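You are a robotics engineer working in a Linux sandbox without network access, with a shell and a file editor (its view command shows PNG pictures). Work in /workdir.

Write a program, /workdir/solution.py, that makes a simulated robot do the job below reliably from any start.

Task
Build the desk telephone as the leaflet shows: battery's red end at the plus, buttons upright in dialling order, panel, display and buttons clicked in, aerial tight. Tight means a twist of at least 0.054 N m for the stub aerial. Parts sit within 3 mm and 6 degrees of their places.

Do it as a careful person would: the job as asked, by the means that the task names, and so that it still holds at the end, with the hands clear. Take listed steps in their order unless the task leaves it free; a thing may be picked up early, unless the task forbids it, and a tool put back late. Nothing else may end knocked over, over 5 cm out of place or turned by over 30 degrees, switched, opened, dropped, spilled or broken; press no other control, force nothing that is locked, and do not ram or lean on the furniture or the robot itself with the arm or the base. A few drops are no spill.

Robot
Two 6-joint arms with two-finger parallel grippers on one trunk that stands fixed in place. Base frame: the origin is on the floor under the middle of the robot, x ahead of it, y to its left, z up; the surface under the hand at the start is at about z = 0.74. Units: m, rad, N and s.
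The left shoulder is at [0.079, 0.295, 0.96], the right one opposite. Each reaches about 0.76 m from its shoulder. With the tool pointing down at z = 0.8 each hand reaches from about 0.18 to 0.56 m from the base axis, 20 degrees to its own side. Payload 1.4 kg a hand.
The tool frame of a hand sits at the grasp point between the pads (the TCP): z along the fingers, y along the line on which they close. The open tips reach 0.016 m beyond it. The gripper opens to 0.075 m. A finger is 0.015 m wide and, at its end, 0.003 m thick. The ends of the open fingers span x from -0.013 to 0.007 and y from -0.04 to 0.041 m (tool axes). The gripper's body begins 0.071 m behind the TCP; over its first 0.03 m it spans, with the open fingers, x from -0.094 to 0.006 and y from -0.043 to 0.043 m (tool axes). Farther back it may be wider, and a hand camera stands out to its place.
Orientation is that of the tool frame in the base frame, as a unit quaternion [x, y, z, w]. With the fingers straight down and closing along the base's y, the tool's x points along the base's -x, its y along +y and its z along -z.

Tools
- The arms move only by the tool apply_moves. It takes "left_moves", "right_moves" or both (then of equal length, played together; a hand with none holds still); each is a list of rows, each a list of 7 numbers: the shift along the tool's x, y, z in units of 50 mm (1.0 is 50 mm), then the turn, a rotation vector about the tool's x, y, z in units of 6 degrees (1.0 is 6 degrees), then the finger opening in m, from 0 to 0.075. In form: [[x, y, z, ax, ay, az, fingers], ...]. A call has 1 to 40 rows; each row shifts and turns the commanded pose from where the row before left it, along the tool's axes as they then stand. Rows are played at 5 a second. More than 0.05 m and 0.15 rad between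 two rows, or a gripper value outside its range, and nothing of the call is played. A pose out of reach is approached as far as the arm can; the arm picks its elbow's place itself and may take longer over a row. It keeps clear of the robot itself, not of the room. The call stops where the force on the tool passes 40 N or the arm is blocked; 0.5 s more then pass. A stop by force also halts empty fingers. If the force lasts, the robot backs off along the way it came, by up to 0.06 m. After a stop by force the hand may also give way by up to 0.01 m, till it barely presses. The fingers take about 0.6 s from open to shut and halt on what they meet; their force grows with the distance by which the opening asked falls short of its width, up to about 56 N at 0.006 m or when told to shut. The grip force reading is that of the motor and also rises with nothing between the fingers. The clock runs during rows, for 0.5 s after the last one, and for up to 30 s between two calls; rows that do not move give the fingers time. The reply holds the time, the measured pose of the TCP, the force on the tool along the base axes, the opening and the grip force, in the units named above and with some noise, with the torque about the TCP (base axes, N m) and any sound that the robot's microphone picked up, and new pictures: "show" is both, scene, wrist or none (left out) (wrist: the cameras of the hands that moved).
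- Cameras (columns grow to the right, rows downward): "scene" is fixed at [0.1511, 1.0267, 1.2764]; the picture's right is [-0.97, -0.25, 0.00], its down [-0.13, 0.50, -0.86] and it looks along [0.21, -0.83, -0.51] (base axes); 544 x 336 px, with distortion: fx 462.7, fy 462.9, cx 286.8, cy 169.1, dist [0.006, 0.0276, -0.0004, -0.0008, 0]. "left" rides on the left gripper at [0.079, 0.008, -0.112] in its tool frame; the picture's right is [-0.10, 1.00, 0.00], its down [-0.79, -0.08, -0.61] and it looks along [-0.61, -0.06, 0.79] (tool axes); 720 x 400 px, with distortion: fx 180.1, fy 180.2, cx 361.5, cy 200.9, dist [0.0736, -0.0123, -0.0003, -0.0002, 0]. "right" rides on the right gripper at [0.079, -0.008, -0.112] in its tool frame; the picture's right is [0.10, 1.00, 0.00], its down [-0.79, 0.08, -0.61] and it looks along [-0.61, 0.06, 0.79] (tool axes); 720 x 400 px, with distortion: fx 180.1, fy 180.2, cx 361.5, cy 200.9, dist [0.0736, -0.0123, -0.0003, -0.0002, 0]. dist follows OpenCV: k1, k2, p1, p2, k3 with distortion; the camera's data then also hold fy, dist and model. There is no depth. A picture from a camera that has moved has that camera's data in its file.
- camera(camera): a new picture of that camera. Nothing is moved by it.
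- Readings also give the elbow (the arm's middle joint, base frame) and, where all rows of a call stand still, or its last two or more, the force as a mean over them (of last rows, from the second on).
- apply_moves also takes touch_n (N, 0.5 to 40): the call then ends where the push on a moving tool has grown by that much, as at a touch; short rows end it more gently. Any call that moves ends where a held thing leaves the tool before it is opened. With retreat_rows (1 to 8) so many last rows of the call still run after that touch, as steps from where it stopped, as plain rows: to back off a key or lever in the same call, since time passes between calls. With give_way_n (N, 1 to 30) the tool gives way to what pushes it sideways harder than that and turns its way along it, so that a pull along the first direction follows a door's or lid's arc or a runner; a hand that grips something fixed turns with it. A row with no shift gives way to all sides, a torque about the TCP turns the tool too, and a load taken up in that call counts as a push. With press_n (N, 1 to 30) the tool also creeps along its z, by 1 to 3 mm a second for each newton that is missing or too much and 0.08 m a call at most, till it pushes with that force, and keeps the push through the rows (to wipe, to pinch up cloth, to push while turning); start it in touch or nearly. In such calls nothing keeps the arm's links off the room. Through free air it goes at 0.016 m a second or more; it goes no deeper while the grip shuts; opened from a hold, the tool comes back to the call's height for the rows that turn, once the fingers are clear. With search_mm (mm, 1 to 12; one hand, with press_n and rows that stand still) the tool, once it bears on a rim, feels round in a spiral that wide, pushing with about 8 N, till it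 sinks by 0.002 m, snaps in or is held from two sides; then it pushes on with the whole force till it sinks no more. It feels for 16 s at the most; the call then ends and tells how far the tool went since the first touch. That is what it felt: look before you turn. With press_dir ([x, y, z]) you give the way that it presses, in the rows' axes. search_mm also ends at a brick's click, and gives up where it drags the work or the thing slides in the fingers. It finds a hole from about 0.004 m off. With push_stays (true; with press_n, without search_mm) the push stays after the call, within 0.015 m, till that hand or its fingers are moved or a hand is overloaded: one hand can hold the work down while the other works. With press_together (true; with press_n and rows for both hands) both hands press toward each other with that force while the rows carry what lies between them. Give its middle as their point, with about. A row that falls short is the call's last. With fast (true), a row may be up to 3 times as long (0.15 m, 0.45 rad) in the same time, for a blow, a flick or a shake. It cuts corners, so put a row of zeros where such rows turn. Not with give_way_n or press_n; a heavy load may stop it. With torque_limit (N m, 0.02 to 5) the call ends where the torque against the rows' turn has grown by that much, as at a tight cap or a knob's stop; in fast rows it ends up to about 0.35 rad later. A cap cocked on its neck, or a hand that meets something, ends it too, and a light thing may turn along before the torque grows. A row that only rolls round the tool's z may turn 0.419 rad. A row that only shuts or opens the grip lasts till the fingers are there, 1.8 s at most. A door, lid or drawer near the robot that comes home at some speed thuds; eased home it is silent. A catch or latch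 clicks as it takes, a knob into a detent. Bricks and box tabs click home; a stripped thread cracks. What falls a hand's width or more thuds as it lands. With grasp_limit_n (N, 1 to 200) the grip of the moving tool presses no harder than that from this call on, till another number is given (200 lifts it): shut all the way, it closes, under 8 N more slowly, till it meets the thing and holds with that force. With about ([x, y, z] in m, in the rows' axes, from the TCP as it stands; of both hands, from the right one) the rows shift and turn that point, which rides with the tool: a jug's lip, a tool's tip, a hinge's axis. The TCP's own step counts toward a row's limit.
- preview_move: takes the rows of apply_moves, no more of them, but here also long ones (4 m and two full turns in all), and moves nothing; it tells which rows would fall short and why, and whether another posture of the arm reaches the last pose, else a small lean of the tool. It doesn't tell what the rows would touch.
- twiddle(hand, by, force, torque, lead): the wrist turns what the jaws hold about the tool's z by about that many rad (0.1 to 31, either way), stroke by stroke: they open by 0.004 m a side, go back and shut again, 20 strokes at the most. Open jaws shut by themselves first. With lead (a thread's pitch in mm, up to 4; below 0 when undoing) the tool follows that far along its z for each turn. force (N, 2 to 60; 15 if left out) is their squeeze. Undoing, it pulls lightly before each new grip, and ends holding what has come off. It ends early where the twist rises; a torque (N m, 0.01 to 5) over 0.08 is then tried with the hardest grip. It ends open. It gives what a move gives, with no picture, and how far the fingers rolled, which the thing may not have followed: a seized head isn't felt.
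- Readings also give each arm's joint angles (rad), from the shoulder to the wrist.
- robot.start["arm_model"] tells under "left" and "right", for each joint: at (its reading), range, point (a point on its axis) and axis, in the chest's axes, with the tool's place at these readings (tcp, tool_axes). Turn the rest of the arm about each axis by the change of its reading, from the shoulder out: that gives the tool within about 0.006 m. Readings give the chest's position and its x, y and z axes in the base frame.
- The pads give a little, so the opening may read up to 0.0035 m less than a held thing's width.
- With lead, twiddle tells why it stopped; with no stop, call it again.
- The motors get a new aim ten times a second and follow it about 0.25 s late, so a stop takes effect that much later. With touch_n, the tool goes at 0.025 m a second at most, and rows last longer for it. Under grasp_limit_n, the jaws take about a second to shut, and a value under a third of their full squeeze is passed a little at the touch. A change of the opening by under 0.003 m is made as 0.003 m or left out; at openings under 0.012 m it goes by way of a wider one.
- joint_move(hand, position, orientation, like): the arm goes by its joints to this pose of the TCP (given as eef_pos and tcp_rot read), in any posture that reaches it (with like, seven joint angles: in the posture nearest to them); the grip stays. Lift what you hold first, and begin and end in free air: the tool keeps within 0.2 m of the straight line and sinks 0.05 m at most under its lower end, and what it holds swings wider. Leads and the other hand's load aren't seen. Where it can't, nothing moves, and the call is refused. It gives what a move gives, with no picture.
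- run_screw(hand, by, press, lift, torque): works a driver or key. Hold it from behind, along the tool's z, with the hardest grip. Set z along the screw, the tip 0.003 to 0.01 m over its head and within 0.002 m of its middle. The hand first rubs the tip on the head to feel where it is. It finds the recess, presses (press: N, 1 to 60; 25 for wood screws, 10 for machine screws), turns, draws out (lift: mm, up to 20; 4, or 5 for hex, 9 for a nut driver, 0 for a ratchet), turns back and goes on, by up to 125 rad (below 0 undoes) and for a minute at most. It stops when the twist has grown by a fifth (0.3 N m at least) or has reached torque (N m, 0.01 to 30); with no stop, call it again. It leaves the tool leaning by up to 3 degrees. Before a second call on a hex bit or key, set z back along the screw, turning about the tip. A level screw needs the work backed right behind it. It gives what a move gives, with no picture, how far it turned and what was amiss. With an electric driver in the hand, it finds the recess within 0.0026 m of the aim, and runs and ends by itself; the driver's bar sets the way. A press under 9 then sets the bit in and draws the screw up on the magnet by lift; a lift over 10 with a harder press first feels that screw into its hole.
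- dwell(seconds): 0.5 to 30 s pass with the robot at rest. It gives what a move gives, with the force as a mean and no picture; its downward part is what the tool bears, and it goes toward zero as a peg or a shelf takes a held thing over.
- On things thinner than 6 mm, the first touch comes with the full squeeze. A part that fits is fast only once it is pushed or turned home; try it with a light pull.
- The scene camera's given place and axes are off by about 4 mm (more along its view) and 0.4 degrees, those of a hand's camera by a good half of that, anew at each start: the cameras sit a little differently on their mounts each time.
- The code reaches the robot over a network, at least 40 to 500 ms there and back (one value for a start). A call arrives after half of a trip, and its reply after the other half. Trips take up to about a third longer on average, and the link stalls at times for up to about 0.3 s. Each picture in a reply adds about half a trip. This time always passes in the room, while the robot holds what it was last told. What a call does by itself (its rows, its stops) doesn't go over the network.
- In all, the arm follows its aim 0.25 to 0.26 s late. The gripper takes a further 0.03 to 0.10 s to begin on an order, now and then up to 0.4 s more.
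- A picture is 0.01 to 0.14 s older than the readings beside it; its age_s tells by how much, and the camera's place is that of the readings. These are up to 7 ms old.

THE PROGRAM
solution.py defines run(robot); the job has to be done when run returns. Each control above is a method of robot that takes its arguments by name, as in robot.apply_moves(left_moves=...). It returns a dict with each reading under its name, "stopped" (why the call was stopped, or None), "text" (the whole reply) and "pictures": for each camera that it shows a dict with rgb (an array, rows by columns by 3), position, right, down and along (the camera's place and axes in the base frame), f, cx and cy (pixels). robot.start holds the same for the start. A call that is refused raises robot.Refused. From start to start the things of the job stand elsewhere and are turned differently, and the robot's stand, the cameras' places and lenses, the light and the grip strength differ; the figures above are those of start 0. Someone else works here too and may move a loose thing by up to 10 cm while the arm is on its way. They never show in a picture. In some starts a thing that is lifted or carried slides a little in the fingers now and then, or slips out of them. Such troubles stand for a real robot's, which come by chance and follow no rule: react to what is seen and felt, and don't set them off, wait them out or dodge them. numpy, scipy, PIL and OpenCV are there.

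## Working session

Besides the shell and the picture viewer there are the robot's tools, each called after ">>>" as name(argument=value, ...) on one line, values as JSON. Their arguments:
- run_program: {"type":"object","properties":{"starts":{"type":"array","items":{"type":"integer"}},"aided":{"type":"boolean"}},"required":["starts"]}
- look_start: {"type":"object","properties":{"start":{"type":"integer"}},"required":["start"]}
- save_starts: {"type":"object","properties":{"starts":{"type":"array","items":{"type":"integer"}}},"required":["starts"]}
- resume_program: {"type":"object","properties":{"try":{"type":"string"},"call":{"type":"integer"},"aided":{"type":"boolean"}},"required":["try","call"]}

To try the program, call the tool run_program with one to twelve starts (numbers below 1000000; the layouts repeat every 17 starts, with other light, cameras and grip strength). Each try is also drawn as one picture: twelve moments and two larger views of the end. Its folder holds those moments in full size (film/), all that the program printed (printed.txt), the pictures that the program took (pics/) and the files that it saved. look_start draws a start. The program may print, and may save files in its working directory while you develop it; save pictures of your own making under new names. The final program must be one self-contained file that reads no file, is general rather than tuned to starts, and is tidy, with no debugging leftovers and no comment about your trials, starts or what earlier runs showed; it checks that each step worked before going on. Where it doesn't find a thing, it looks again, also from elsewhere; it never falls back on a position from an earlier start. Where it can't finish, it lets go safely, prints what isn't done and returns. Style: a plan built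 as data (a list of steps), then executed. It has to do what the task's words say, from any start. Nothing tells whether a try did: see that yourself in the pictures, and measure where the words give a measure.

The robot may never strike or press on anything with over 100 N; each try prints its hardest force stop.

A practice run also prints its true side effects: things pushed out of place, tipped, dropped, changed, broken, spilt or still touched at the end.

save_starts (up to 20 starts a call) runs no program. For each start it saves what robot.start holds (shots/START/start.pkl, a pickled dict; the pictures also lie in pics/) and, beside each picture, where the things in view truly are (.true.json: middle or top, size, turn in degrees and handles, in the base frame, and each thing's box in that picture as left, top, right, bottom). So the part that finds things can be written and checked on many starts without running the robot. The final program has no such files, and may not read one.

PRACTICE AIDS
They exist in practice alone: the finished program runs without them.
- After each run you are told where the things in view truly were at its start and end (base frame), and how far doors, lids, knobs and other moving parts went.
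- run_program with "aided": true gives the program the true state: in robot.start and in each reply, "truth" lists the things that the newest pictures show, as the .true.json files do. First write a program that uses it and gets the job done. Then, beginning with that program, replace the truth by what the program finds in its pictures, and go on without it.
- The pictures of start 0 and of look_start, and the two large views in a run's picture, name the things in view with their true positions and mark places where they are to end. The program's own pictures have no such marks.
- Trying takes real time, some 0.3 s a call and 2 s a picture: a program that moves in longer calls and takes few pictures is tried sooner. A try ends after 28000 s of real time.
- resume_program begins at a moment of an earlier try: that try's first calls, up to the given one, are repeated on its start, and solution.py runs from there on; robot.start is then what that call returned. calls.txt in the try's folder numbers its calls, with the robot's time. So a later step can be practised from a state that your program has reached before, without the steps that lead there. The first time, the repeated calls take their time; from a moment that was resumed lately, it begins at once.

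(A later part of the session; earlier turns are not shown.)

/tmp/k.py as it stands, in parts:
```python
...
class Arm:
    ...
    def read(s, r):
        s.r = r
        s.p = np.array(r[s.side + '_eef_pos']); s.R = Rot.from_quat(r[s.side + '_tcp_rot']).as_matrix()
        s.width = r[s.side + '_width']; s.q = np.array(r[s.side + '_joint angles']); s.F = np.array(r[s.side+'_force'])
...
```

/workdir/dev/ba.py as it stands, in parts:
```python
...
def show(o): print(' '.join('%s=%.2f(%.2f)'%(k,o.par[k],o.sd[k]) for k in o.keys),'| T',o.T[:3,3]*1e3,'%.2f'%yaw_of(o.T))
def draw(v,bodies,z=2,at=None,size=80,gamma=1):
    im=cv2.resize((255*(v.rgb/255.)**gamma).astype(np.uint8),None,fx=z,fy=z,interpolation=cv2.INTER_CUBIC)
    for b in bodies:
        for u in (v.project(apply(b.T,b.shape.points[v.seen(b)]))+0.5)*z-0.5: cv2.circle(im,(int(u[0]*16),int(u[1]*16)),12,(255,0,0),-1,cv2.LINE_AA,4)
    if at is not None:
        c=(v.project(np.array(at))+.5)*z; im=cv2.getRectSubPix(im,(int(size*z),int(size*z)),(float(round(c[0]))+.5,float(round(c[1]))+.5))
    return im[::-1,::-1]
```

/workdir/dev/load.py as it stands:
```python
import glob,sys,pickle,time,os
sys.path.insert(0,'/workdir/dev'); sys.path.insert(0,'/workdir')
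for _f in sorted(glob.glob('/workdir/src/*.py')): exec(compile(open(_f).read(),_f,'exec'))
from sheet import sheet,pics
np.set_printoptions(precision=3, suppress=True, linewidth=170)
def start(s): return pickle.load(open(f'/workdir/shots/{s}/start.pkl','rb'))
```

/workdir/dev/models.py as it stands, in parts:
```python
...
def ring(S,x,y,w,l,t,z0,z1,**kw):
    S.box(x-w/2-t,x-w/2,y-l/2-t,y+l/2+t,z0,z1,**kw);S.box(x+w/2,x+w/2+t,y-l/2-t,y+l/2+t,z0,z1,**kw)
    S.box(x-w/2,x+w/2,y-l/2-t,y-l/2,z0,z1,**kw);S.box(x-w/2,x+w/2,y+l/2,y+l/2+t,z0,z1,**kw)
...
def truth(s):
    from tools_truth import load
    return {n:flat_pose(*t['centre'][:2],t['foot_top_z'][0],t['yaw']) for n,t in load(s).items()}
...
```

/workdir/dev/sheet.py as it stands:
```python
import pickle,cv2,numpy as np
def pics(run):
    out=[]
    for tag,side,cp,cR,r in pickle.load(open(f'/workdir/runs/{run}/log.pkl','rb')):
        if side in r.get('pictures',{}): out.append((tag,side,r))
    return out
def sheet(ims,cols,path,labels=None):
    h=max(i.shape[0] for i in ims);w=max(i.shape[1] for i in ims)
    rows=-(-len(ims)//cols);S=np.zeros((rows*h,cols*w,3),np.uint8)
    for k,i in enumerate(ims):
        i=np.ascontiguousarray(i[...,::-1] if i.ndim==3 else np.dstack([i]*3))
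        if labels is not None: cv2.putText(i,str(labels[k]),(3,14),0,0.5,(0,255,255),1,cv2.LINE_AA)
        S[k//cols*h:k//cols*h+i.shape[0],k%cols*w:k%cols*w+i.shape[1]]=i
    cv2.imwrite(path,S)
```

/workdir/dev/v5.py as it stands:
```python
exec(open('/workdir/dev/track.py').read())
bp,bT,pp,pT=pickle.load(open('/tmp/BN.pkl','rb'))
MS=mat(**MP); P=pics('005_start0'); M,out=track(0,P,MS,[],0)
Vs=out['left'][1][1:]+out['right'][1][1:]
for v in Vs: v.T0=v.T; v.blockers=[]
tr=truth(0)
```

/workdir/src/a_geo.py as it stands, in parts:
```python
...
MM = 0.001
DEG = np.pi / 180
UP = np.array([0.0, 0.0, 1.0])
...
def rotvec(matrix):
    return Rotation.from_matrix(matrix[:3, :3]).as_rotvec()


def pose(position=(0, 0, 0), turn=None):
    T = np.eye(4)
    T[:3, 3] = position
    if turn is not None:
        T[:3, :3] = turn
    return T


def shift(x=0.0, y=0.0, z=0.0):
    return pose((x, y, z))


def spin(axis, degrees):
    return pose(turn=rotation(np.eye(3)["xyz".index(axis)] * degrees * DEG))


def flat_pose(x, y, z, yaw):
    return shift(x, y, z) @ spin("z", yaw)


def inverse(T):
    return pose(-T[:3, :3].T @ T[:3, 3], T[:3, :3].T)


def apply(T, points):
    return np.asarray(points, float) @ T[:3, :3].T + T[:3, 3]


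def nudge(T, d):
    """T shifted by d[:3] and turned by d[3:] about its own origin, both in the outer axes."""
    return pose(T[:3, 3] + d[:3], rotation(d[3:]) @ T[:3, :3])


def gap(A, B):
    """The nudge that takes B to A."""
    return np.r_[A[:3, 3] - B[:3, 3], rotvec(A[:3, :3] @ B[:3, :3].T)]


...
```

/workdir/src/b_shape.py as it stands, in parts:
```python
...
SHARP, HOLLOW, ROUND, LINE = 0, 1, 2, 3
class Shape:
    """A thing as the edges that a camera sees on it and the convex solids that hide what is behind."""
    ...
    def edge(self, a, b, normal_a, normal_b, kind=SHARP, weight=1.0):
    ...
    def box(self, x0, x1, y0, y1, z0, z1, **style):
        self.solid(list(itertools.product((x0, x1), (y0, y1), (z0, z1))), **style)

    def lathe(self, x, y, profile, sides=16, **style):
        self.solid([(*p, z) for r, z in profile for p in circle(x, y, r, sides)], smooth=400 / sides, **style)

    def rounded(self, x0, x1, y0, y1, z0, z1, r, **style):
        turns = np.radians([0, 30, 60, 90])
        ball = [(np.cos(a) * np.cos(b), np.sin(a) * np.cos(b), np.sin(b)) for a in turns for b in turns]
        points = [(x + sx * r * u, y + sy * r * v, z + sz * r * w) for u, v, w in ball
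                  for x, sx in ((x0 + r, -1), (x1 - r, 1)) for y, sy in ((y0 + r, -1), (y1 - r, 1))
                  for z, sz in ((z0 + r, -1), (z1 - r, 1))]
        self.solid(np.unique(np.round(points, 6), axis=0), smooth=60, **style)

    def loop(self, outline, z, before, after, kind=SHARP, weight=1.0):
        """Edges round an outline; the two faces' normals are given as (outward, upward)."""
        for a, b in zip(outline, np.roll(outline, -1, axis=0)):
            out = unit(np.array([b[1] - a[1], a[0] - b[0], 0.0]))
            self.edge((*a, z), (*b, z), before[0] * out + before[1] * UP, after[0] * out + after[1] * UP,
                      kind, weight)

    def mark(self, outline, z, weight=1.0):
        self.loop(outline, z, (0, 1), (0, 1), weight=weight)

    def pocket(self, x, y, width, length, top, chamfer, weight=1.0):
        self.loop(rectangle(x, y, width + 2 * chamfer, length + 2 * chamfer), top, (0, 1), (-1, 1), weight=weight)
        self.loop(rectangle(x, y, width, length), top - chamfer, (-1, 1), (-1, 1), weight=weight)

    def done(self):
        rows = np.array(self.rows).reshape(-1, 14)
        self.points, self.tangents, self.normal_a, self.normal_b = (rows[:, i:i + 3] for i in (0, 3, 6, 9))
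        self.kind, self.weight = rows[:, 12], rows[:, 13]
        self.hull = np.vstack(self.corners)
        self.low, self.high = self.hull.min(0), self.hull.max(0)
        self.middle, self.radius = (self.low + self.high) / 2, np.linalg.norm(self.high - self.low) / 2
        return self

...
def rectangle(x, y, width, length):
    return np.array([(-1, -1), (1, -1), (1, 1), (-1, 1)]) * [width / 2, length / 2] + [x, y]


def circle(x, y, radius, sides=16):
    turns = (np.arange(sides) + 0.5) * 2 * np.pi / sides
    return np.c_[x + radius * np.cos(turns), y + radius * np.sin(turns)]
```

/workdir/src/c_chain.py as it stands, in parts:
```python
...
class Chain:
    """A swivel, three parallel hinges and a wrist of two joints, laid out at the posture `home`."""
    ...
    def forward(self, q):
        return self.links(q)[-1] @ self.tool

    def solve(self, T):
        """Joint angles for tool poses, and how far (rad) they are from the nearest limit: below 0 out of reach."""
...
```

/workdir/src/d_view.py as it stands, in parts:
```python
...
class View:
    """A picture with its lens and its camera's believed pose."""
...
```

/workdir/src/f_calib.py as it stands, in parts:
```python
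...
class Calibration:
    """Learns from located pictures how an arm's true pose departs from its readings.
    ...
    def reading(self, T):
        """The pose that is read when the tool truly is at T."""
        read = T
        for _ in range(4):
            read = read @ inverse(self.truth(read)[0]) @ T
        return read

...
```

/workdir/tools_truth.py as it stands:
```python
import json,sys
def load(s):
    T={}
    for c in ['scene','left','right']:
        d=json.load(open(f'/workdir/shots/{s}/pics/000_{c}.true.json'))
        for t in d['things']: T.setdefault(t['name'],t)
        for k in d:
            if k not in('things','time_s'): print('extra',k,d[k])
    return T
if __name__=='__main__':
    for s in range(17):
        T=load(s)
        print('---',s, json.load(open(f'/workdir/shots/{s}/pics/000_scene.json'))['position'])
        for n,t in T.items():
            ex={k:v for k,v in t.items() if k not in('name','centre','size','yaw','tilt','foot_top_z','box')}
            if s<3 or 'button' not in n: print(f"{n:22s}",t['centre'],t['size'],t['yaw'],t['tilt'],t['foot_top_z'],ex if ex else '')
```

```bash
cd /workdir; cat > /tmp/t6.py <<'E'
exec(open('/workdir/dev/v5.py').read())
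Mo=Obj(mat,MP,M.T,free='',fixed=list(MP)); Mo.maxd=0.45
B=Obj(base,bp,tr['telephone base']); Pn=Obj(panel,pp,tr['keypad panel'],fixed=('gx0','gx1')); B.maxd=Pn.maxd=.24
B.T[2,3]=Pn.T[2,3]=.746
V=Vs[:59]
for v in V: v.blockers=[B,Pn]
for sig in (2,1.5,1,1,1,1,.8,.8):
    t=ba([(v,[Mo,B,Pn]) for v in V],sig,cam=[1,1,1,.2,.2,.2])
print(t.mean(0));show(B);show(Pn)
ims=[draw(Vs[i],[],z=4,at=apply(Pn.T,[-.013,.056,.02]),size=130,gamma=.5) for i in (21,23,26,28,33,36)]
sheet(ims,3,'/tmp/a.png')
E
python /tmp/t6.py
```

```text
[0.159 0.436]
H=24.21(0.03) cx0=-33.79(0.02) cx1=91.76(0.03) cy=86.75(0.02) fz=5.18(0.05) kx=-65.88(0.02) ky=58.93(0.01) kw=45.45(0.03) kl=45.39(0.02) kc=2.53(0.01) kd=7.96(0.03) bx=1.98(0.03) by=-41.95(0.02) bw=52.00(0.06) bl=37.94(0.04) bz=9.31(0.05) biw=47.06(0.09) bil=32.83(0.06) sx=57.96(0.03) sy=-41.90(0.03) sw=43.97(0.04) sz=9.16(0.06) sr=19.43(0.03) px0=-12.98(0.05) px1=70.93(0.06) py0=23.12(0.05) py1=65.05(0.07) pr=3.91(0.02) pz=9.10(0.07) nx0=-13.96(0.04) nx1=71.97(0.07) ny=43.99(0.05) nr=2.09(0.03) nz=16.05(0.09) ux=16.17(0.07) | T [380.917 134.321 746.   ] -94.21
H=14.09(0.03) z0=4.70(0.09) x0=-49.98(0.02) dx=31.98(0.01) y0=13.98(0.02) dy=26.96(0.01) pw=20.56(0.02) pl=14.58(0.01) pc=1.18(0.01) pd=6.81(0.03) fx=-14.02(0.03) fy=56.45(0.03) fw=87.65(0.06) fl=40.81(0.06) fz=25.01(0.06) fiw=82.70(0.08) fil=32.71(0.06) tx=49.97(0.04) ty=74.12(0.05) tr=2.97(0.02) tz=21.12(0.06) | T [364.896 329.105 746.   ] -90.01
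```

View /tmp/a.png

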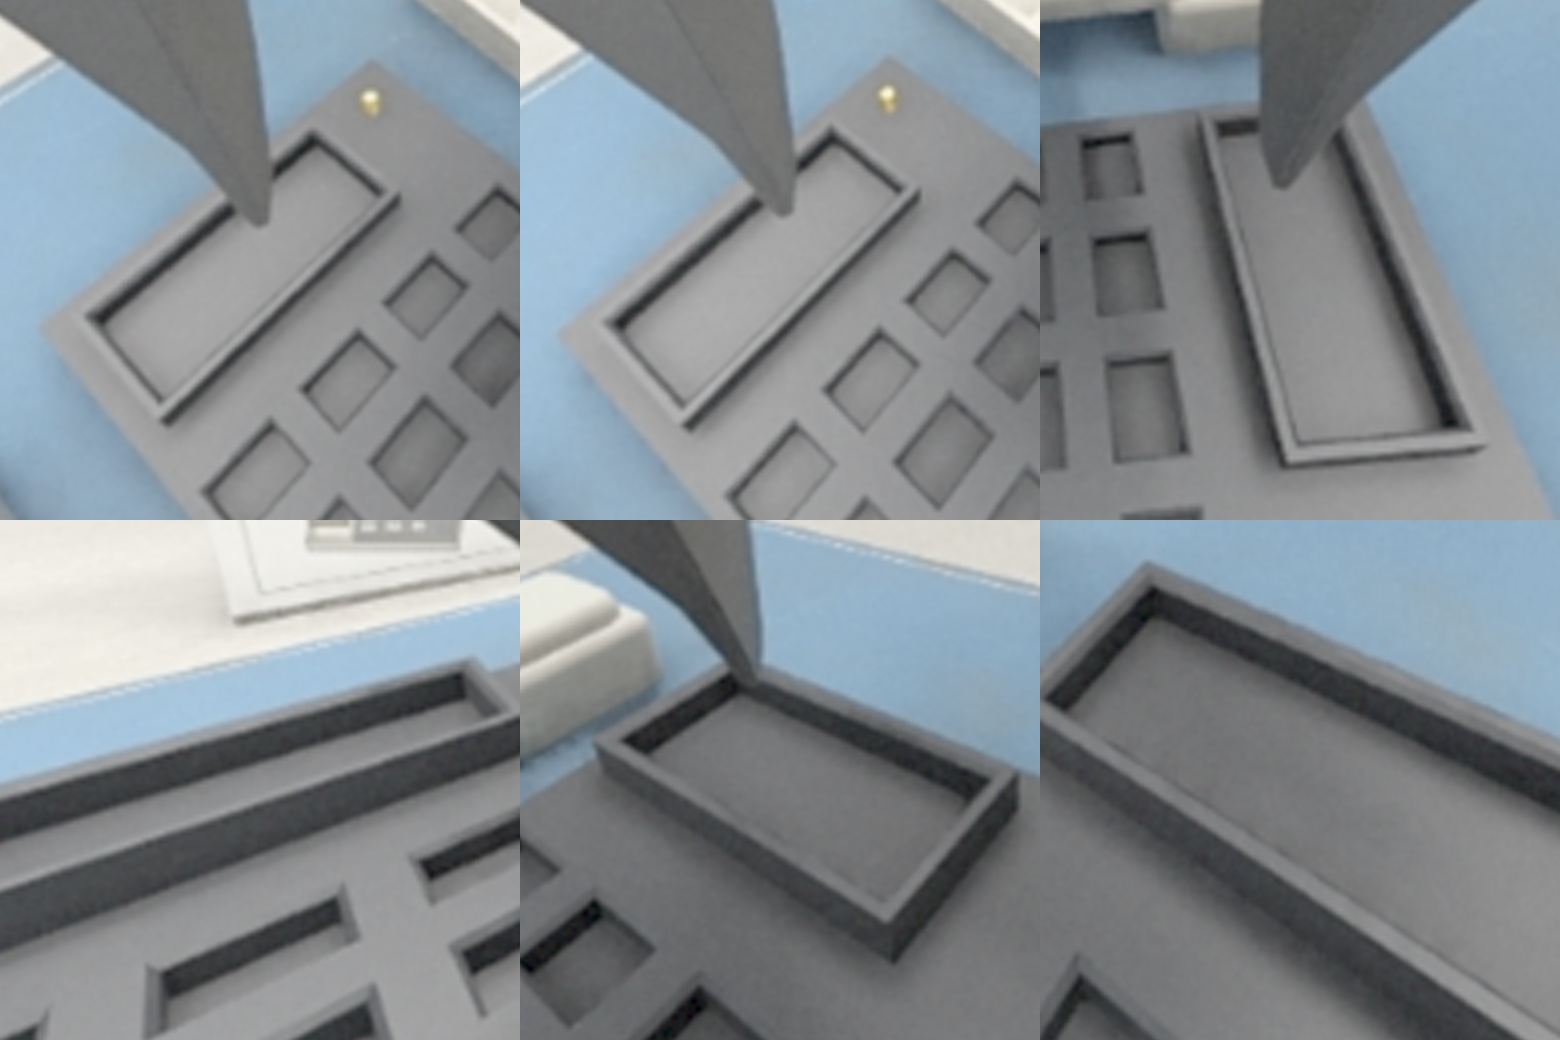

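```bash
cd /workdir; cat > /tmp/t6.py <<'E'
exec(open('/workdir/dev/v5.py').read())
def panel2(fx,fy,fiw,fil,t,c,fz,H=14):
    S=Shape(3.07); S.loop(rectangle(0,0,132,180),H,(0,1),(1,0)); S.box(-66,66,-90,90,4.7,H-7,edges=False)
    for r in range(4):
        for k in range(3+(r==0)): S.pocket(-50+32*k,14-27*r,20.6,14.6,H,1.2)
    S.loop(rectangle(fx,fy,fiw+2*t,fil+2*t),fz,(0,1),(1,0)); S.loop(rectangle(fx,fy,fiw+2*t,fil+2*t),H,(0,1),(1,0),HOLLOW,.5); S.pocket(fx,fy,fiw,fil,fz,c); S.loop(rectangle(fx,fy,fiw,fil),H,(0,1),(-1,0),HOLLOW,.5)
    ring(S,fx,fy,fiw,fil,t-.1,H,fz-c,edges=False)
    return S.done()
Mo=Obj(mat,MP,M.T,free='',fixed=list(MP)); Mo.maxd=0.45
for fy in (56,57.5):
  Pn=Obj(panel2,dict(fx=-14,fy=fy,fiw=80.6,fil=32.6,t=3.5,c=1.5,fz=24),flat_pose(.3649,.3291,.746,-90)); Pn.maxd=.2
  V=Vs[20:46]
  for sig in (2,1.5,1,1,1,1,.8,.8):
    t=ba([(v,[Mo,Pn]) for v in V],sig,cam=[1,1,1,.2,.2,.2])
  print(t.mean(0));show(Pn)
ims=[draw(Vs[i],[Pn],z=4,at=apply(Pn.T,[-.013,.056,.02]),size=130,gamma=.5) for i in (26,28,33)]
sheet(ims,3,'/tmp/a.png')
E
python /tmp/t6.py
```

```text
[0.153 0.444]
fx=-13.96(0.02) fy=55.74(0.04) fiw=80.44(0.05) fil=31.04(0.07) t=3.81(0.03) c=1.32(0.02) fz=24.19(0.04) | T [365.023 329.126 746.   ] -89.98
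[0.144 0.474]
fx=-13.98(0.02) fy=57.62(0.03) fiw=80.69(0.05) fil=32.72(0.05) t=3.63(0.03) c=1.29(0.02) fz=23.91(0.04) | T [365.026 329.095 746.   ] -89.98
```

View /tmp/a.png

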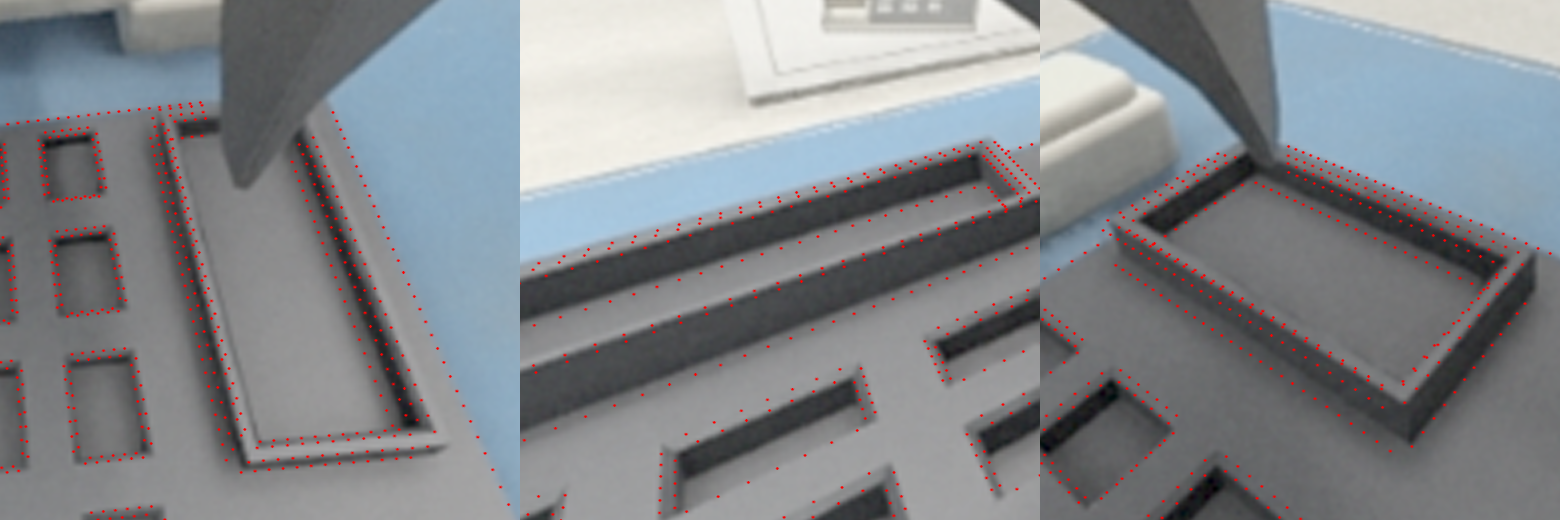

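```bash
cd /workdir; sed -i 's/for fy in (56,57.5)/for fy in (59,62,61,60)/' /tmp/t6.py; python /tmp/t6.py
```

```text
[0.146 0.485]
fx=-13.97(0.02) fy=59.80(0.03) fiw=80.72(0.04) fil=33.13(0.04) t=3.23(0.03) c=1.32(0.02) fz=23.89(0.03) | T [365.035 329.127 746.   ] -89.99
[0.144 0.462]
fx=-13.97(0.02) fy=62.23(0.04) fiw=80.66(0.05) fil=32.80(0.06) t=3.60(0.03) c=1.33(0.02) fz=23.94(0.04) | T [365.034 329.124 746.   ] -89.98
[0.139 0.506]
fx=-13.98(0.02) fy=60.00(0.03) fiw=80.64(0.04) fil=32.70(0.03) t=3.64(0.02) c=1.33(0.02) fz=23.92(0.03) | T [365.04  329.119 746.   ] -89.98
[0.139 0.507]
fx=-13.98(0.02) fy=60.00(0.03) fiw=80.66(0.04) fil=32.72(0.03) t=3.63(0.02) c=1.33(0.02) fz=23.91(0.03) | T [365.04  329.117 746.   ] -89.98
```

View /tmp/a.png

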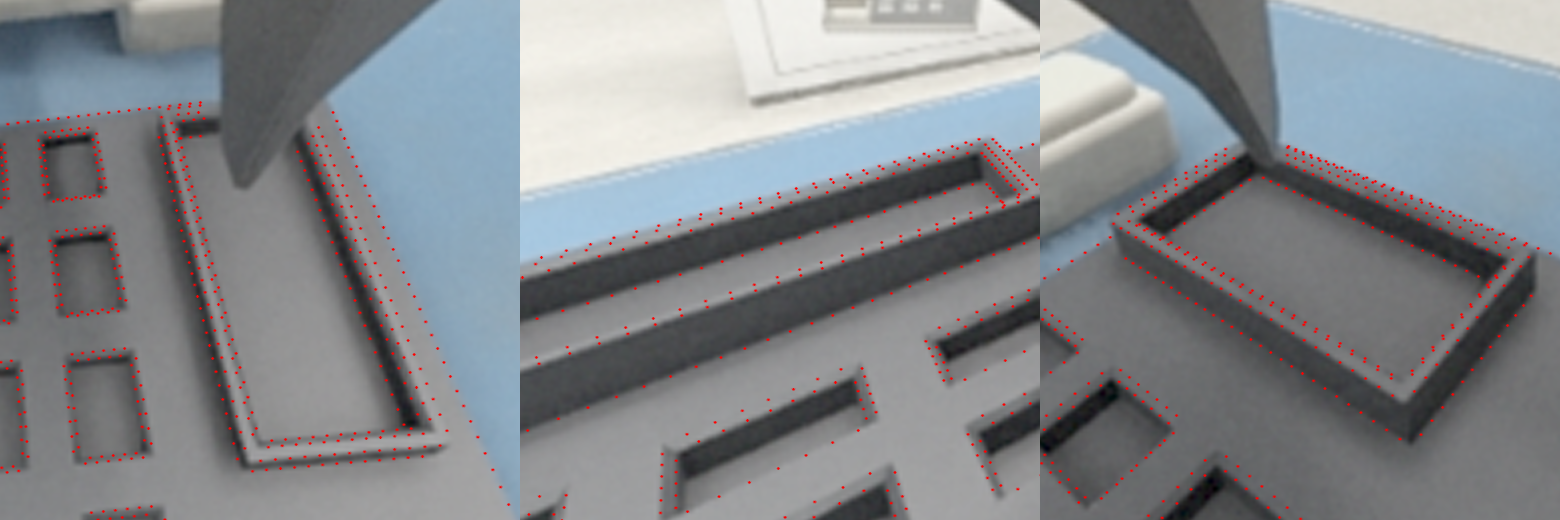

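```bash
cd /workdir; ls runs/007_start3 runs/007_start3/pics | head -24; cat runs/007_start3/pics/003_*.json | tr -d ' \n' | head -c 900; echo; head -8 runs/007_start3/calls.txt; du -sh runs; df -h . | tail -1; python - <<'E'
from tools_truth import load
for s in range(17):
    T=load(s); b=T['main circuit board']['centre']; m=(b[0]-.1183,b[1]+.204)
    f=lambda n:('%s(%d,%d,%d%s)'%(n.split()[-1][:4],(T[n]['centre'][0]-m[0])*1e3,(T[n]['centre'][1]-m[1])*1e3,T[n]['yaw'],' t%d'%T[n]['tilt'] if T[n]['tilt'] else '')) if n in T else '-'
    print(s,'mat %.3f %.3f'%m,*[f(n) for n in('telephone base','keypad panel','cordless handset','phone cell pack','round loudspeaker','display unit')])
E
```

```text
runs/007_start3:
calls.txt
film
film.png
log.pkl
pics
printed.txt
solution.py

runs/007_start3/pics:
000_left.json
000_left.png
000_right.json
000_right.png
000_scene.json
000_scene.png
002_right.json
002_right.png
004_right.json
004_right.png
005_right.json
005_right.png
007_right.json
007_right.png

1 3.3 s apply_moves
2 5.7 s apply_moves
3 9.1 s apply_moves
4 14.3 s apply_moves
5 17.6 s apply_moves
6 20.0 s apply_moves
7 22.9 s apply_moves
8 26.3 s apply_moves
457M	runs
/dev/vda        252G  1.9G   80G   3% /
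0 mat 0.380 0.129 base(1,6,-94) pane(-14,201,-90) hand(-14,319,-90) pack(-168,234,-109) loud(45,429,-55) unit(129,-390,-55)
1 mat 0.530 0.079 base(-14,1,-90) pane(-14,201,-90) hand(57,323,-96) pack(-140,279,-96) loud(-79,336,118) unit(-116,-408,43)
2 mat 0.480 -0.021 base(-14,1,-90) pane(-14,201,-90) hand(25,408,72) pack(-115,329,-77) loud(-154,401,-3) unit(-34,-371,-179)
3 mat 0.530 0.079 base(-22,-3,158) pane(-14,201,-90) hand(89,393,-19) pack(-8,325,-23) loud(-89,398,-159) unit(129,-317,-96)
4 mat 0.480 -0.071 base(-14,1,-90) pane(-14,201,-90) hand(33,357,-50) pack(-155,287,-137) loud(-177,113,-168 t20) unit(144,-370,-72)
5 mat 0.427 0.065 base(63,20,-2) pane(-15,201,-90) hand(-161,291,-175) pack(-47,326,-25) loud(-98,412,-16) unit(-75,-387,-18)
6 mat 0.380 0.079 base(-14,1,-90) pane(-14,201,-90) hand(-45,323,92) pack(85,400,137) loud(-168,433,-23 t20) unit(99,-391,9)
7 mat 0.480 0.029 base(-14,1,-90) pane(-14,201,-90) hand(105,357,40) pack(-126,405,20) loud(-158,236,138) unit(-95,-416,102)
8 mat 0.530 -0.021 base(-89,-10,-176) pane(-14,201,-90) hand(-14,319,-90) pack(-134,316,-51) loud(-34,438,0 t15) unit(95,-328,-75)
9 mat 0.480 0.029 base(-77,-11,-174) pane(-14,201,-90) hand(-14,318,-90) pack(-59,401,89) loud(-167,441,-34 t12) unit(119,-428,71)
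10 mat 0.480 0.129 base(57,-2,-156) pane(-14,201,-90) hand(59,409,12 t3) pack(-135,61,-85) loud(-119,391,74) unit(89,-408,-39)
11 mat 0.430 0.029 base(-14,1,-90) pane(-56,207,-93) hand(79,375,8) pack(-47,378,-17) loud(-154,377,-179) unit(89,-336,-144)
12 mat 0.580 0.066 base(-15,24,-1) pane(-12,201,-90) hand(77,379,-154) pack(-159,153,78) loud(-157,301,11) unit(-51,-386,-96)
13 mat 0.430 0.029 base(-48,20,90) pane(-14,201,-90) hand(48,435,134 t3) pack(-80,434,-146 t13) loud(-168,172,6) unit(116,-393,-174)
14 mat 0.430 -0.021 base(-14,1,-90) pane(-14,201,-90) hand(-14,319,-90) pack(-167,262,52) loud(-167,170,30) unit(-29,-407,118)
15 mat 0.532 0.127 base(47,-9,0) pane(-14,200,-90) hand(-15,318,-90) pack(-155,412,-13) loud(-140,323,-89) unit(87,-391,52)
16 mat 0.530 -0.021 base(47,-26,94) pane(-14,201,-90) hand(-14,319,-90) pack(33,441,-3 t14) loud(-134,329,-19) unit(94,-418,141)cat: 'runs/007_start3/pics/003_*.json': No such file or directory
```

```bash
cd /workdir; python - <<'E'
s=open('src/b_shape.py').read()
s=s.replace('''    def done(self):
''','''    def ring(self, x, y, width, length, wall, z0, z1):
        """Four walls round a hollow of that width and length; they hide things but bring no edges."""
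        for side in (-1, 1):
            self.box(x + side * width / 2, x + side * (width / 2 + wall), y - length / 2 - wall,
                     y + length / 2 + wall, z0, z1, edges=False)
            self.box(x - width / 2, x + width / 2, y + side * length / 2, y + side * (length / 2 + wall), z0, z1,
                     edges=False)

    def joined(self, other, T):
        """This shape with another one fixed to it at T."""
        both, turn = Shape(self.spacing), T[:3, :3].T
        rows = np.array(other.rows)
        both.rows = self.rows + list(np.c_[apply(T, rows[:, :3]), rows[:, 3:12] @ block_diag(turn, turn, turn),
                                           rows[:, 12], rows[:, 13] * other.spacing / self.spacing])
        both.solids = self.solids + [planes @ inverse(T) for planes in other.solids]
        both.corners = self.corners + [apply(T, corners) for corners in other.corners]
        return both.done()

    def done(self):
''')
open('src/b_shape.py','w').write(s.rstrip()+'\n')
E
cat > src/g_parts.py <<'E'


# ---------------------------------------------------------------- the parts (mm; origin at the bottom's middle)

MAT_TOP, MAT_THICKNESS = 0.746, 0.006
KEYS = {name: (-50 + 32 * column, 14 - 27 * row)
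        for row, names in enumerate([["1", "2", "3", "call"], "456", "789", "*0#"])
        for column, name in enumerate(names)}


def mat_shape():
    shape = Shape(8.0)
    shape.box(-174.6, 174.6, -429.8, 429.8, -6, 0, edges=False)
    shape.loop(rectangle(0, 0, 349.2, 859.6), 0, (0, 1), (1, 0), ROUND, 0.5)
    shape.loop(rectangle(0, 0, 349.2, 859.6), -6, (0, -1), (1, 0), ROUND, 0.2)
    shape.loop(rectangle(0, 0, 336.2, 846.6), 0, (0, 1), (0, 1), LINE)
    return shape.done()


def base_shape():
    shape = Shape()
    shape.loop(rectangle(0, 0, 190, 180), 24, (0, 1), (1, 0))
    shape.loop(rectangle(0, 0, 190, 180), 0, (1, 0), (1, 0), weight=0.1)
    for x, y in rectangle(0, 0, 190, 180):
        shape.edge((x, y, 0), (x, y, 24), (x, 0, 0), (0, y, 0))
    shape.loop(rectangle(29, 0, 125.5, 173.5), 24, (0, 1), (-1, 0))
    shape.loop(rectangle(29, 0, 125.5, 173.5), 5, (0, 1), (-1, 0), HOLLOW, 0.5)
    shape.ring(29, 0, 125.5, 173.5, 3.2, 0, 24)
    shape.box(-95, 95, -90, 90, 0, 5, edges=False)
    shape.box(-95, -34, -90, 90, 0, 16, edges=False)
    shape.box(-95, -34, -33.8, 33.8, 0, 24, edges=False)
    for y in (-59, 59):
        shape.pocket(-66, y, 45.4, 45.4, 24, 2.5)
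        shape.loop(rectangle(-66, y, 45.4, 45.4), 16, (0, 1), (-1, 0), HOLLOW, 0.5)
        shape.ring(-66, y, 45.4, 45.4, 3, 0, 21.5)
        shape.ring(-66, y, 50.4, 50.4, 3.7, 0, 24)
    shape.mark(rectangle(2, -42, 52, 38), 9)
    shape.loop(rectangle(2, -42, 47, 33), 7.9, (-1, 1), (-1, 1))
    shape.mark(rectangle(58, -42, 44, 44), 9)
    shape.mark(circle(58, -42, 19.4, 32), 9)
    for x, y in itertools.product((-13, 71), (23, 65)):
        shape.lathe(x, y, [(4, 5), (4, 9)], foot=0)
    for x in (-14, 72):
        shape.lathe(x, 44, [(2, 5), (2, 14), (0.8, 16)], sides=12, foot=0)
    return shape.done()


def panel_shape():
    shape = Shape()
    shape.loop(rectangle(0, 0, 132, 180), 14, (0, 1), (1, 0))
    shape.loop(rectangle(0, 0, 132, 180), 5, (1, 0), (1, 0), weight=0.3)
    shape.box(-62, 62, -86, 86, 0, 5, edges=False)
    shape.box(-66, 66, -90, 90, 5, 7, edges=False)
    for x, y in KEYS.values():
        shape.pocket(x, y, 20.6, 14.6, 14, 1.2)
        shape.loop(rectangle(x, y, 20.6, 14.6), 7, (0, 1), (-1, 0), HOLLOW, 0.5)
    for y0, y1 in ((-90, -74.3), (-59.7, -47.3), (-32.7, -20.3), (-5.7, 6.7), (21.3, 90)):
        shape.box(-66, 66, y0, y1, 7, 13, edges=False)
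    for x0, x1, y1 in ((-66, -60.3, 22), (-39.7, -28.3, 22), (-7.7, 3.7, 22), (24.3, 35.7, 22), (56.3, 66, 22),
                       (35, 57, 6.7)):
        shape.box(x0, x1, -90, y1, 7, 13, edges=False)
    shape.loop(rectangle(-14, 60, 88, 40), 24, (0, 1), (1, 0))
    shape.loop(rectangle(-14, 60, 88, 40), 14, (0, 1), (1, 0), HOLLOW, 0.5)
    shape.pocket(-14, 60, 80.7, 32.7, 24, 1.3)
    shape.loop(rectangle(-14, 60, 80.7, 32.7), 14, (0, 1), (-1, 0), HOLLOW, 0.5)
    shape.ring(-14, 60, 80.7, 32.7, 3.6, 13, 22.9)
    shape.lathe(50, 74, [(3, 13), (3, 20), (2, 21)], sides=12, foot=0)
    return shape.done()


def battery_shape():
    shape = Shape(2.0)
    shape.box(-23, 23, -16, 16, 0, 12, foot=0.3)
    shape.edge((8.3, -16, 12), (8.3, 16, 12), UP, UP)
    return shape.done()


def speaker_shape():
    shape = Shape(2.0)
    shape.lathe(0, 0, [(18, 0), (18, 3.7)], sides=24, foot=0.5)
    shape.lathe(0, 0, [(11, 3.7), (11, 14)], sides=20, foot=0.1)
    return shape.done()


def board_shape():
    shape = Shape()
    shape.box(-50, 50, -28, 28, 0, 1.6, foot=0.3)
    shape.box(-17, 17, -14, 14, 1.6, 10.6, foot=0.1)
    for x in (-43, 43):
        shape.mark(circle(x, 0, 2.7, 8), 1.6, 0.7)
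    return shape.done()


def display_shape():
    shape = Shape()
    shape.box(-40, 40, -16, 16, 0, 18, foot=0.3)
    shape.mark(rectangle(0, 3.8, 72.7, 20.3), 18)
    shape.mark(rectangle(0, -10.3, 31.7, 3.3), 18)
    return shape.done()


def button_shape():
    shape = Shape(1.5)
    shape.box(-10, 10, -7, 7, 0, 17)
    return shape.done()


def aerial_shape():
    shape = Shape(2.0)
    shape.lathe(0, 0, [(9.2, 0), (9.2, 14)], sides=20)
    shape.lathe(0, 0, [(7.1, 14), (6.5, 67)], sides=20, foot=0)
    return shape.done()


def handset_shape():
    shape = Shape()
    for y in (-59, 59):
        shape.rounded(-22.1, 22.1, y - 22.1, y + 22.1, 0, 27, 4.9, foot=0.3)
    shape.rounded(-19, 19, -76.2, 76.2, 19.6, 36, 5.9)
    return shape.done()


def grips(tip, closing, width, pitches, cost=0.0, back=0.0):
    """Ways to hold a part, each as (the tool's pose in the part's frame, the width between the fingers, a cost).

    The fingertips lie round the point `tip`, drawn `back` along the fingers, and close along the part's
    axis `closing`. At pitch 0 they come from above; a greater pitch leans the hand toward its camera.
    """
    down = {"x": spin("z", 90), "y": spin("z", 0), "z": spin("x", 90)}[closing] @ spin("y", 180)
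    return [(shift(*np.multiply(tip, MM)) @ down @ spin("z", flip) @ spin("y", -pitch)
             @ shift(z=-TIP - back * MM), width * MM, cost) for flip in (0, 180) for pitch in pitches]


class Kind:
    """What parts of one sort have in common. Turned by one of the `twins` (degrees), a part is as before."""

    def __init__(self, shape, ways, twins=(0,)):
        self.shape = shape
        self.tools, self.widths, self.costs = map(np.array, zip(*ways))
        self.twins = np.array([spin("z", degrees) for degrees in twins])


LEANS, ALL_ROUND = range(-30, 41, 10), range(-180, 180, 10)
MAT = mat_shape()
BASE = Kind(base_shape(), grips((-64.4, 0, 12), "x", 61.3, LEANS, 0.3) + grips((93.4, 0, 10), "x", 3.3, LEANS, 0.2)
            + grips((0, 88.4, 10), "y", 3.3, LEANS) + grips((0, -88.4, 11), "y", 3.3, LEANS))
PANEL = Kind(panel_shape(), grips((-8, 60, 16.5), "y", 40, LEANS) + grips((28.2, 60, 16.5), "x", 3.6, LEANS, 0.5))
BATTERY = Kind(battery_shape(), grips((0, 0, 6.5), "y", 32, LEANS) + grips((0, 0, 6.5), "x", 46, LEANS, 0.1))
SPEAKER = Kind(speaker_shape(), grips((0, 0, 7), "y", 22, LEANS), range(0, 360, 15))
BOARD = Kind(board_shape(), grips((0, 0, 4.5), "y", 28, LEANS) + grips((0, 0, 4.5), "x", 34, LEANS, 0.05))
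DISPLAY = Kind(display_shape(), grips((0, 0, 12), "y", 32, LEANS))
BUTTON = Kind(button_shape(), grips((0, 0, 8.5), "x", 20, ALL_ROUND, 0.0, 1.5)
              + grips((0, 0, 8.5), "y", 14, ALL_ROUND, 0.05, 1.5) + grips((0, 0, 8.5), "z", 17, ALL_ROUND, 0.1, 1.5))
AERIAL = Kind(aerial_shape(), grips((0, 0, 40), "x", 13.4, [0]) + grips((0, 0, 32), "x", 13.8, [-60, -50, 50, 60]),
              range(0, 360, 15))
HANDSET = Kind(handset_shape(), grips((0, 0, 21), "x", 38, LEANS) + grips((0, -25, 21), "x", 38, LEANS, 0.3)
               + grips((0, 25, 21), "x", 38, LEANS, 0.3), (0, 180))


def seat(x, y, z):
    return shift(x * MM, y * MM, z * MM)


class Part(Body):
    """A part with its `seat` in the base's frame, which it enters `depth` (mm) before it is home."""

    def __init__(self, name, kind, place=None, depth=0, clicks=False):
        super().__init__(kind.shape, None)
        self.name, self.kind, self.seat, self.depth, self.clicks = name, kind, place, depth * MM, clicks
        self.fitted = False


def all_parts():
    parts = [Part("base", BASE), Part("speaker", SPEAKER, seat(58, -42, 5), 4),
             Part("battery", BATTERY, seat(2, -42, 5), 4), Part("board", BOARD, seat(29, 44, 9), 7),
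             Part("panel", PANEL, seat(29, 0, 19), 5, True), Part("display", DISPLAY, seat(15, 60, 33), 10, True),
             Part("aerial", AERIAL, seat(79, 74, 33), 7), Part("handset", HANDSET, seat(-66, 0, 16), 8)]
    parts += [Part("button " + key, BUTTON, seat(29 + x, y, 26), 7, True) for key, (x, y) in KEYS.items()]
    return {part.name: part for part in parts}
E
cat > src/h_arm.py <<'E'


# ---------------------------------------------------------------- moving an arm

class Trouble(Exception):
    """A step did not go as it should."""


class Arm:
    """One arm. `T` is where its tool truly is; `read` and `aim` are its measured and its commanded pose."""

    slack = np.array([1, 5, 3, 9, 8, 10]) * 0.0007

    def __init__(self, robot, side):
        start = robot.start
        self.robot, self.side = robot, side
        self.chain = Chain(start["arm_model"][side], pose(start["chest position"], np.array(start["chest axes"]).T))
        self.calibration = Calibration(self.chain)
        self.take(start)
        self.aim, self.opening = self.read, OPEN
        self.given = self.mount = inverse(self.read) @ View(start["pictures"][side]).read
        self.held = self.hold = None

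    def take(self, reply):
        self.reply = reply
        self.read = pose(reply[self.side + "_eef_pos"], Rotation.from_quat(reply[self.side + "_tcp_rot"]).as_matrix())
        self.width = reply[self.side + "_width"]

    @property
    def T(self):
        return self.calibration.truth(self.read)[0]

    def command(self, aims, rest=0, **options):
        """Leads the commanded pose through the aims, in straight lines, and stays for `rest` rows."""
        rows = []
        for aim in aims:
            change = gap(aim, self.aim)
            count = int(max(1, np.ceil(np.linalg.norm(change[:3]) / 0.047), np.ceil(np.linalg.norm(change[3:]) / 0.14)))
            for _ in range(count):
                step = inverse(self.aim) @ nudge(self.aim, change / count)
                rows.append([*(step[:3, 3] / 0.05).tolist(), *(rotvec(step) / (6 * DEG)).tolist(), self.opening])
                self.aim = nudge(self.aim, change / count)
        rows += [[0, 0, 0, 0, 0, 0, self.opening]] * rest
        for first in range(0, len(rows), 40):
            self.take(self.robot.apply_moves(**{self.side + "_moves": rows[first:first + 40]}, **options))
            stopped = self.reply["stopped"] or ""
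            if "is now the measured one" in stopped or np.linalg.norm(gap(self.aim, self.read)[:3]) > 0.04:
                self.aim = self.read
                raise Trouble(f"the {self.side} arm was held up: {stopped or 'out of reach'}")
            if stopped or "press_n" in options:
                self.aim = pose(self.read[:3, 3], self.aim[:3, :3])
        return self.reply

    def set_fingers(self, opening, rest=3, **options):
        self.opening = float(np.clip(opening, 0, OPEN))
        return self.command([], rest, **options)

    def aim_for(self, T, wrist=True):
        """The aim that takes the tool from where it rests to the true pose T, allowing for the joints' friction.

        Without `wrist` only the first three joints move, which is the more exact for small steps.
        """
        target = self.calibration.reading(T)
        aimed, now, wanted = self.chain.solve(np.array([self.aim, self.read, target]))[0]
        change = wanted - now
        if not wrist:
            places = self.chain.forward(now + 1e-4 * np.eye(6)[:3])[:, :3, 3]
            rates = (places - self.chain.forward(now)[:3, 3]).T / 1e-4
            change = np.r_[np.linalg.solve(rates, target[:3, 3] - self.read[:3, 3]), 0, 0, 0]
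        room = np.clip(self.slack - np.sign(change) * (aimed - now), 0, 2 * self.slack)
        return self.chain.forward(aimed + change + room * np.clip(change / 0.0015, -1, 1))

    def move(self, T, wrist=True, rest=0, **options):
        """Goes straight to a true pose nearby."""
        if self.chain.solve(self.calibration.reading(T))[1] < -0.12:
            raise Trouble(f"the {self.side} arm can't reach there")
        return self.command([self.aim_for(T, wrist)], rest, **options)

    def settle(self, T, within=1.0, turn=1.0, point=(0, 0, TIP), tries=8):
        """Corrects till a point of the tool is `within` so many mm of where it is at T, and the tool within `turn`
        degrees. Returns whether it got there."""
        for attempt in range(tries + 1):
            now = self.T
            askew = np.linalg.norm(gap(T, now)[3:]) > turn * DEG and attempt < tries / 2
            error = apply(T, point) - apply(now, point)
            if not askew and np.linalg.norm(error * [1, 1, 0.6]) < within * MM:
                return True
            if attempt < tries:
                self.move(T if askew else shift(*error) @ now, askew or np.linalg.norm(error) > 0.012)
        return False

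    def follow(self, path):
        """Goes through true poses without stopping to correct."""
        self.command([self.calibration.reading(T) for T in path], 1)

    def press(self, force, rest=4, **options):
        """Pushes straight down with that force. Returns the reply."""
        down = (self.aim[:3, :3].T @ -UP).tolist()
        return self.command([], rest, press_n=force, press_dir=down, **options)
E
python - <<'E'
exec(open('/workdir/dev/load.py').read())
for k in (BASE,PANEL,BUTTON,HANDSET): print(len(k.shape.points),len(k.shape.solids),len(k.tools))
for T,w,c in grips((0,0,8.5),'x',20,[0,40],0,1.5)+grips((0,0,8.5),'y',20,[40],0,1.5)+grips((0,0,8.5),'z',20,[0],0,1.5): print(T[:3,3]*1e3,'x',T[:3,0],'y',T[:3,1],'z',T[:3,2])
E
```

```text
1778 29 64
1864 18 32
132 1 216
2328 3 48
[-0. -0. 25.] x [-0. -1. -0.] y [-1.  0.  0.] z [ 0.  0. -1.]
[ -0.    -10.606  21.14 ] x [-0.    -0.766 -0.643] y [-1.  0.  0.] z [ 0.     0.643 -0.766]
[-0. -0. 25.] x [-0.  1.  0.] y [1. 0. 0.] z [ 0.  0. -1.]
[-0.    10.606 21.14 ] x [-0.     0.766 -0.643] y [1. 0. 0.] z [ 0.    -0.643 -0.766]
[-10.606   0.     21.14 ] x [-0.766  0.    -0.643] y [0. 1. 0.] z [ 0.643  0.    -0.766]
[10.606  0.    21.14 ] x [ 0.766  0.    -0.643] y [ 0. -1.  0.] z [-0.643 -0.    -0.766]
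[ -0.  -16.5   8.5] x [-1.  0. -0.] y [0. 0. 1.] z [ 0.  1. -0.]
[ -0.  -16.5   8.5] x [ 1. -0.  0.] y [ 0. -0. -1.] z [ 0.  1. -0.]
```

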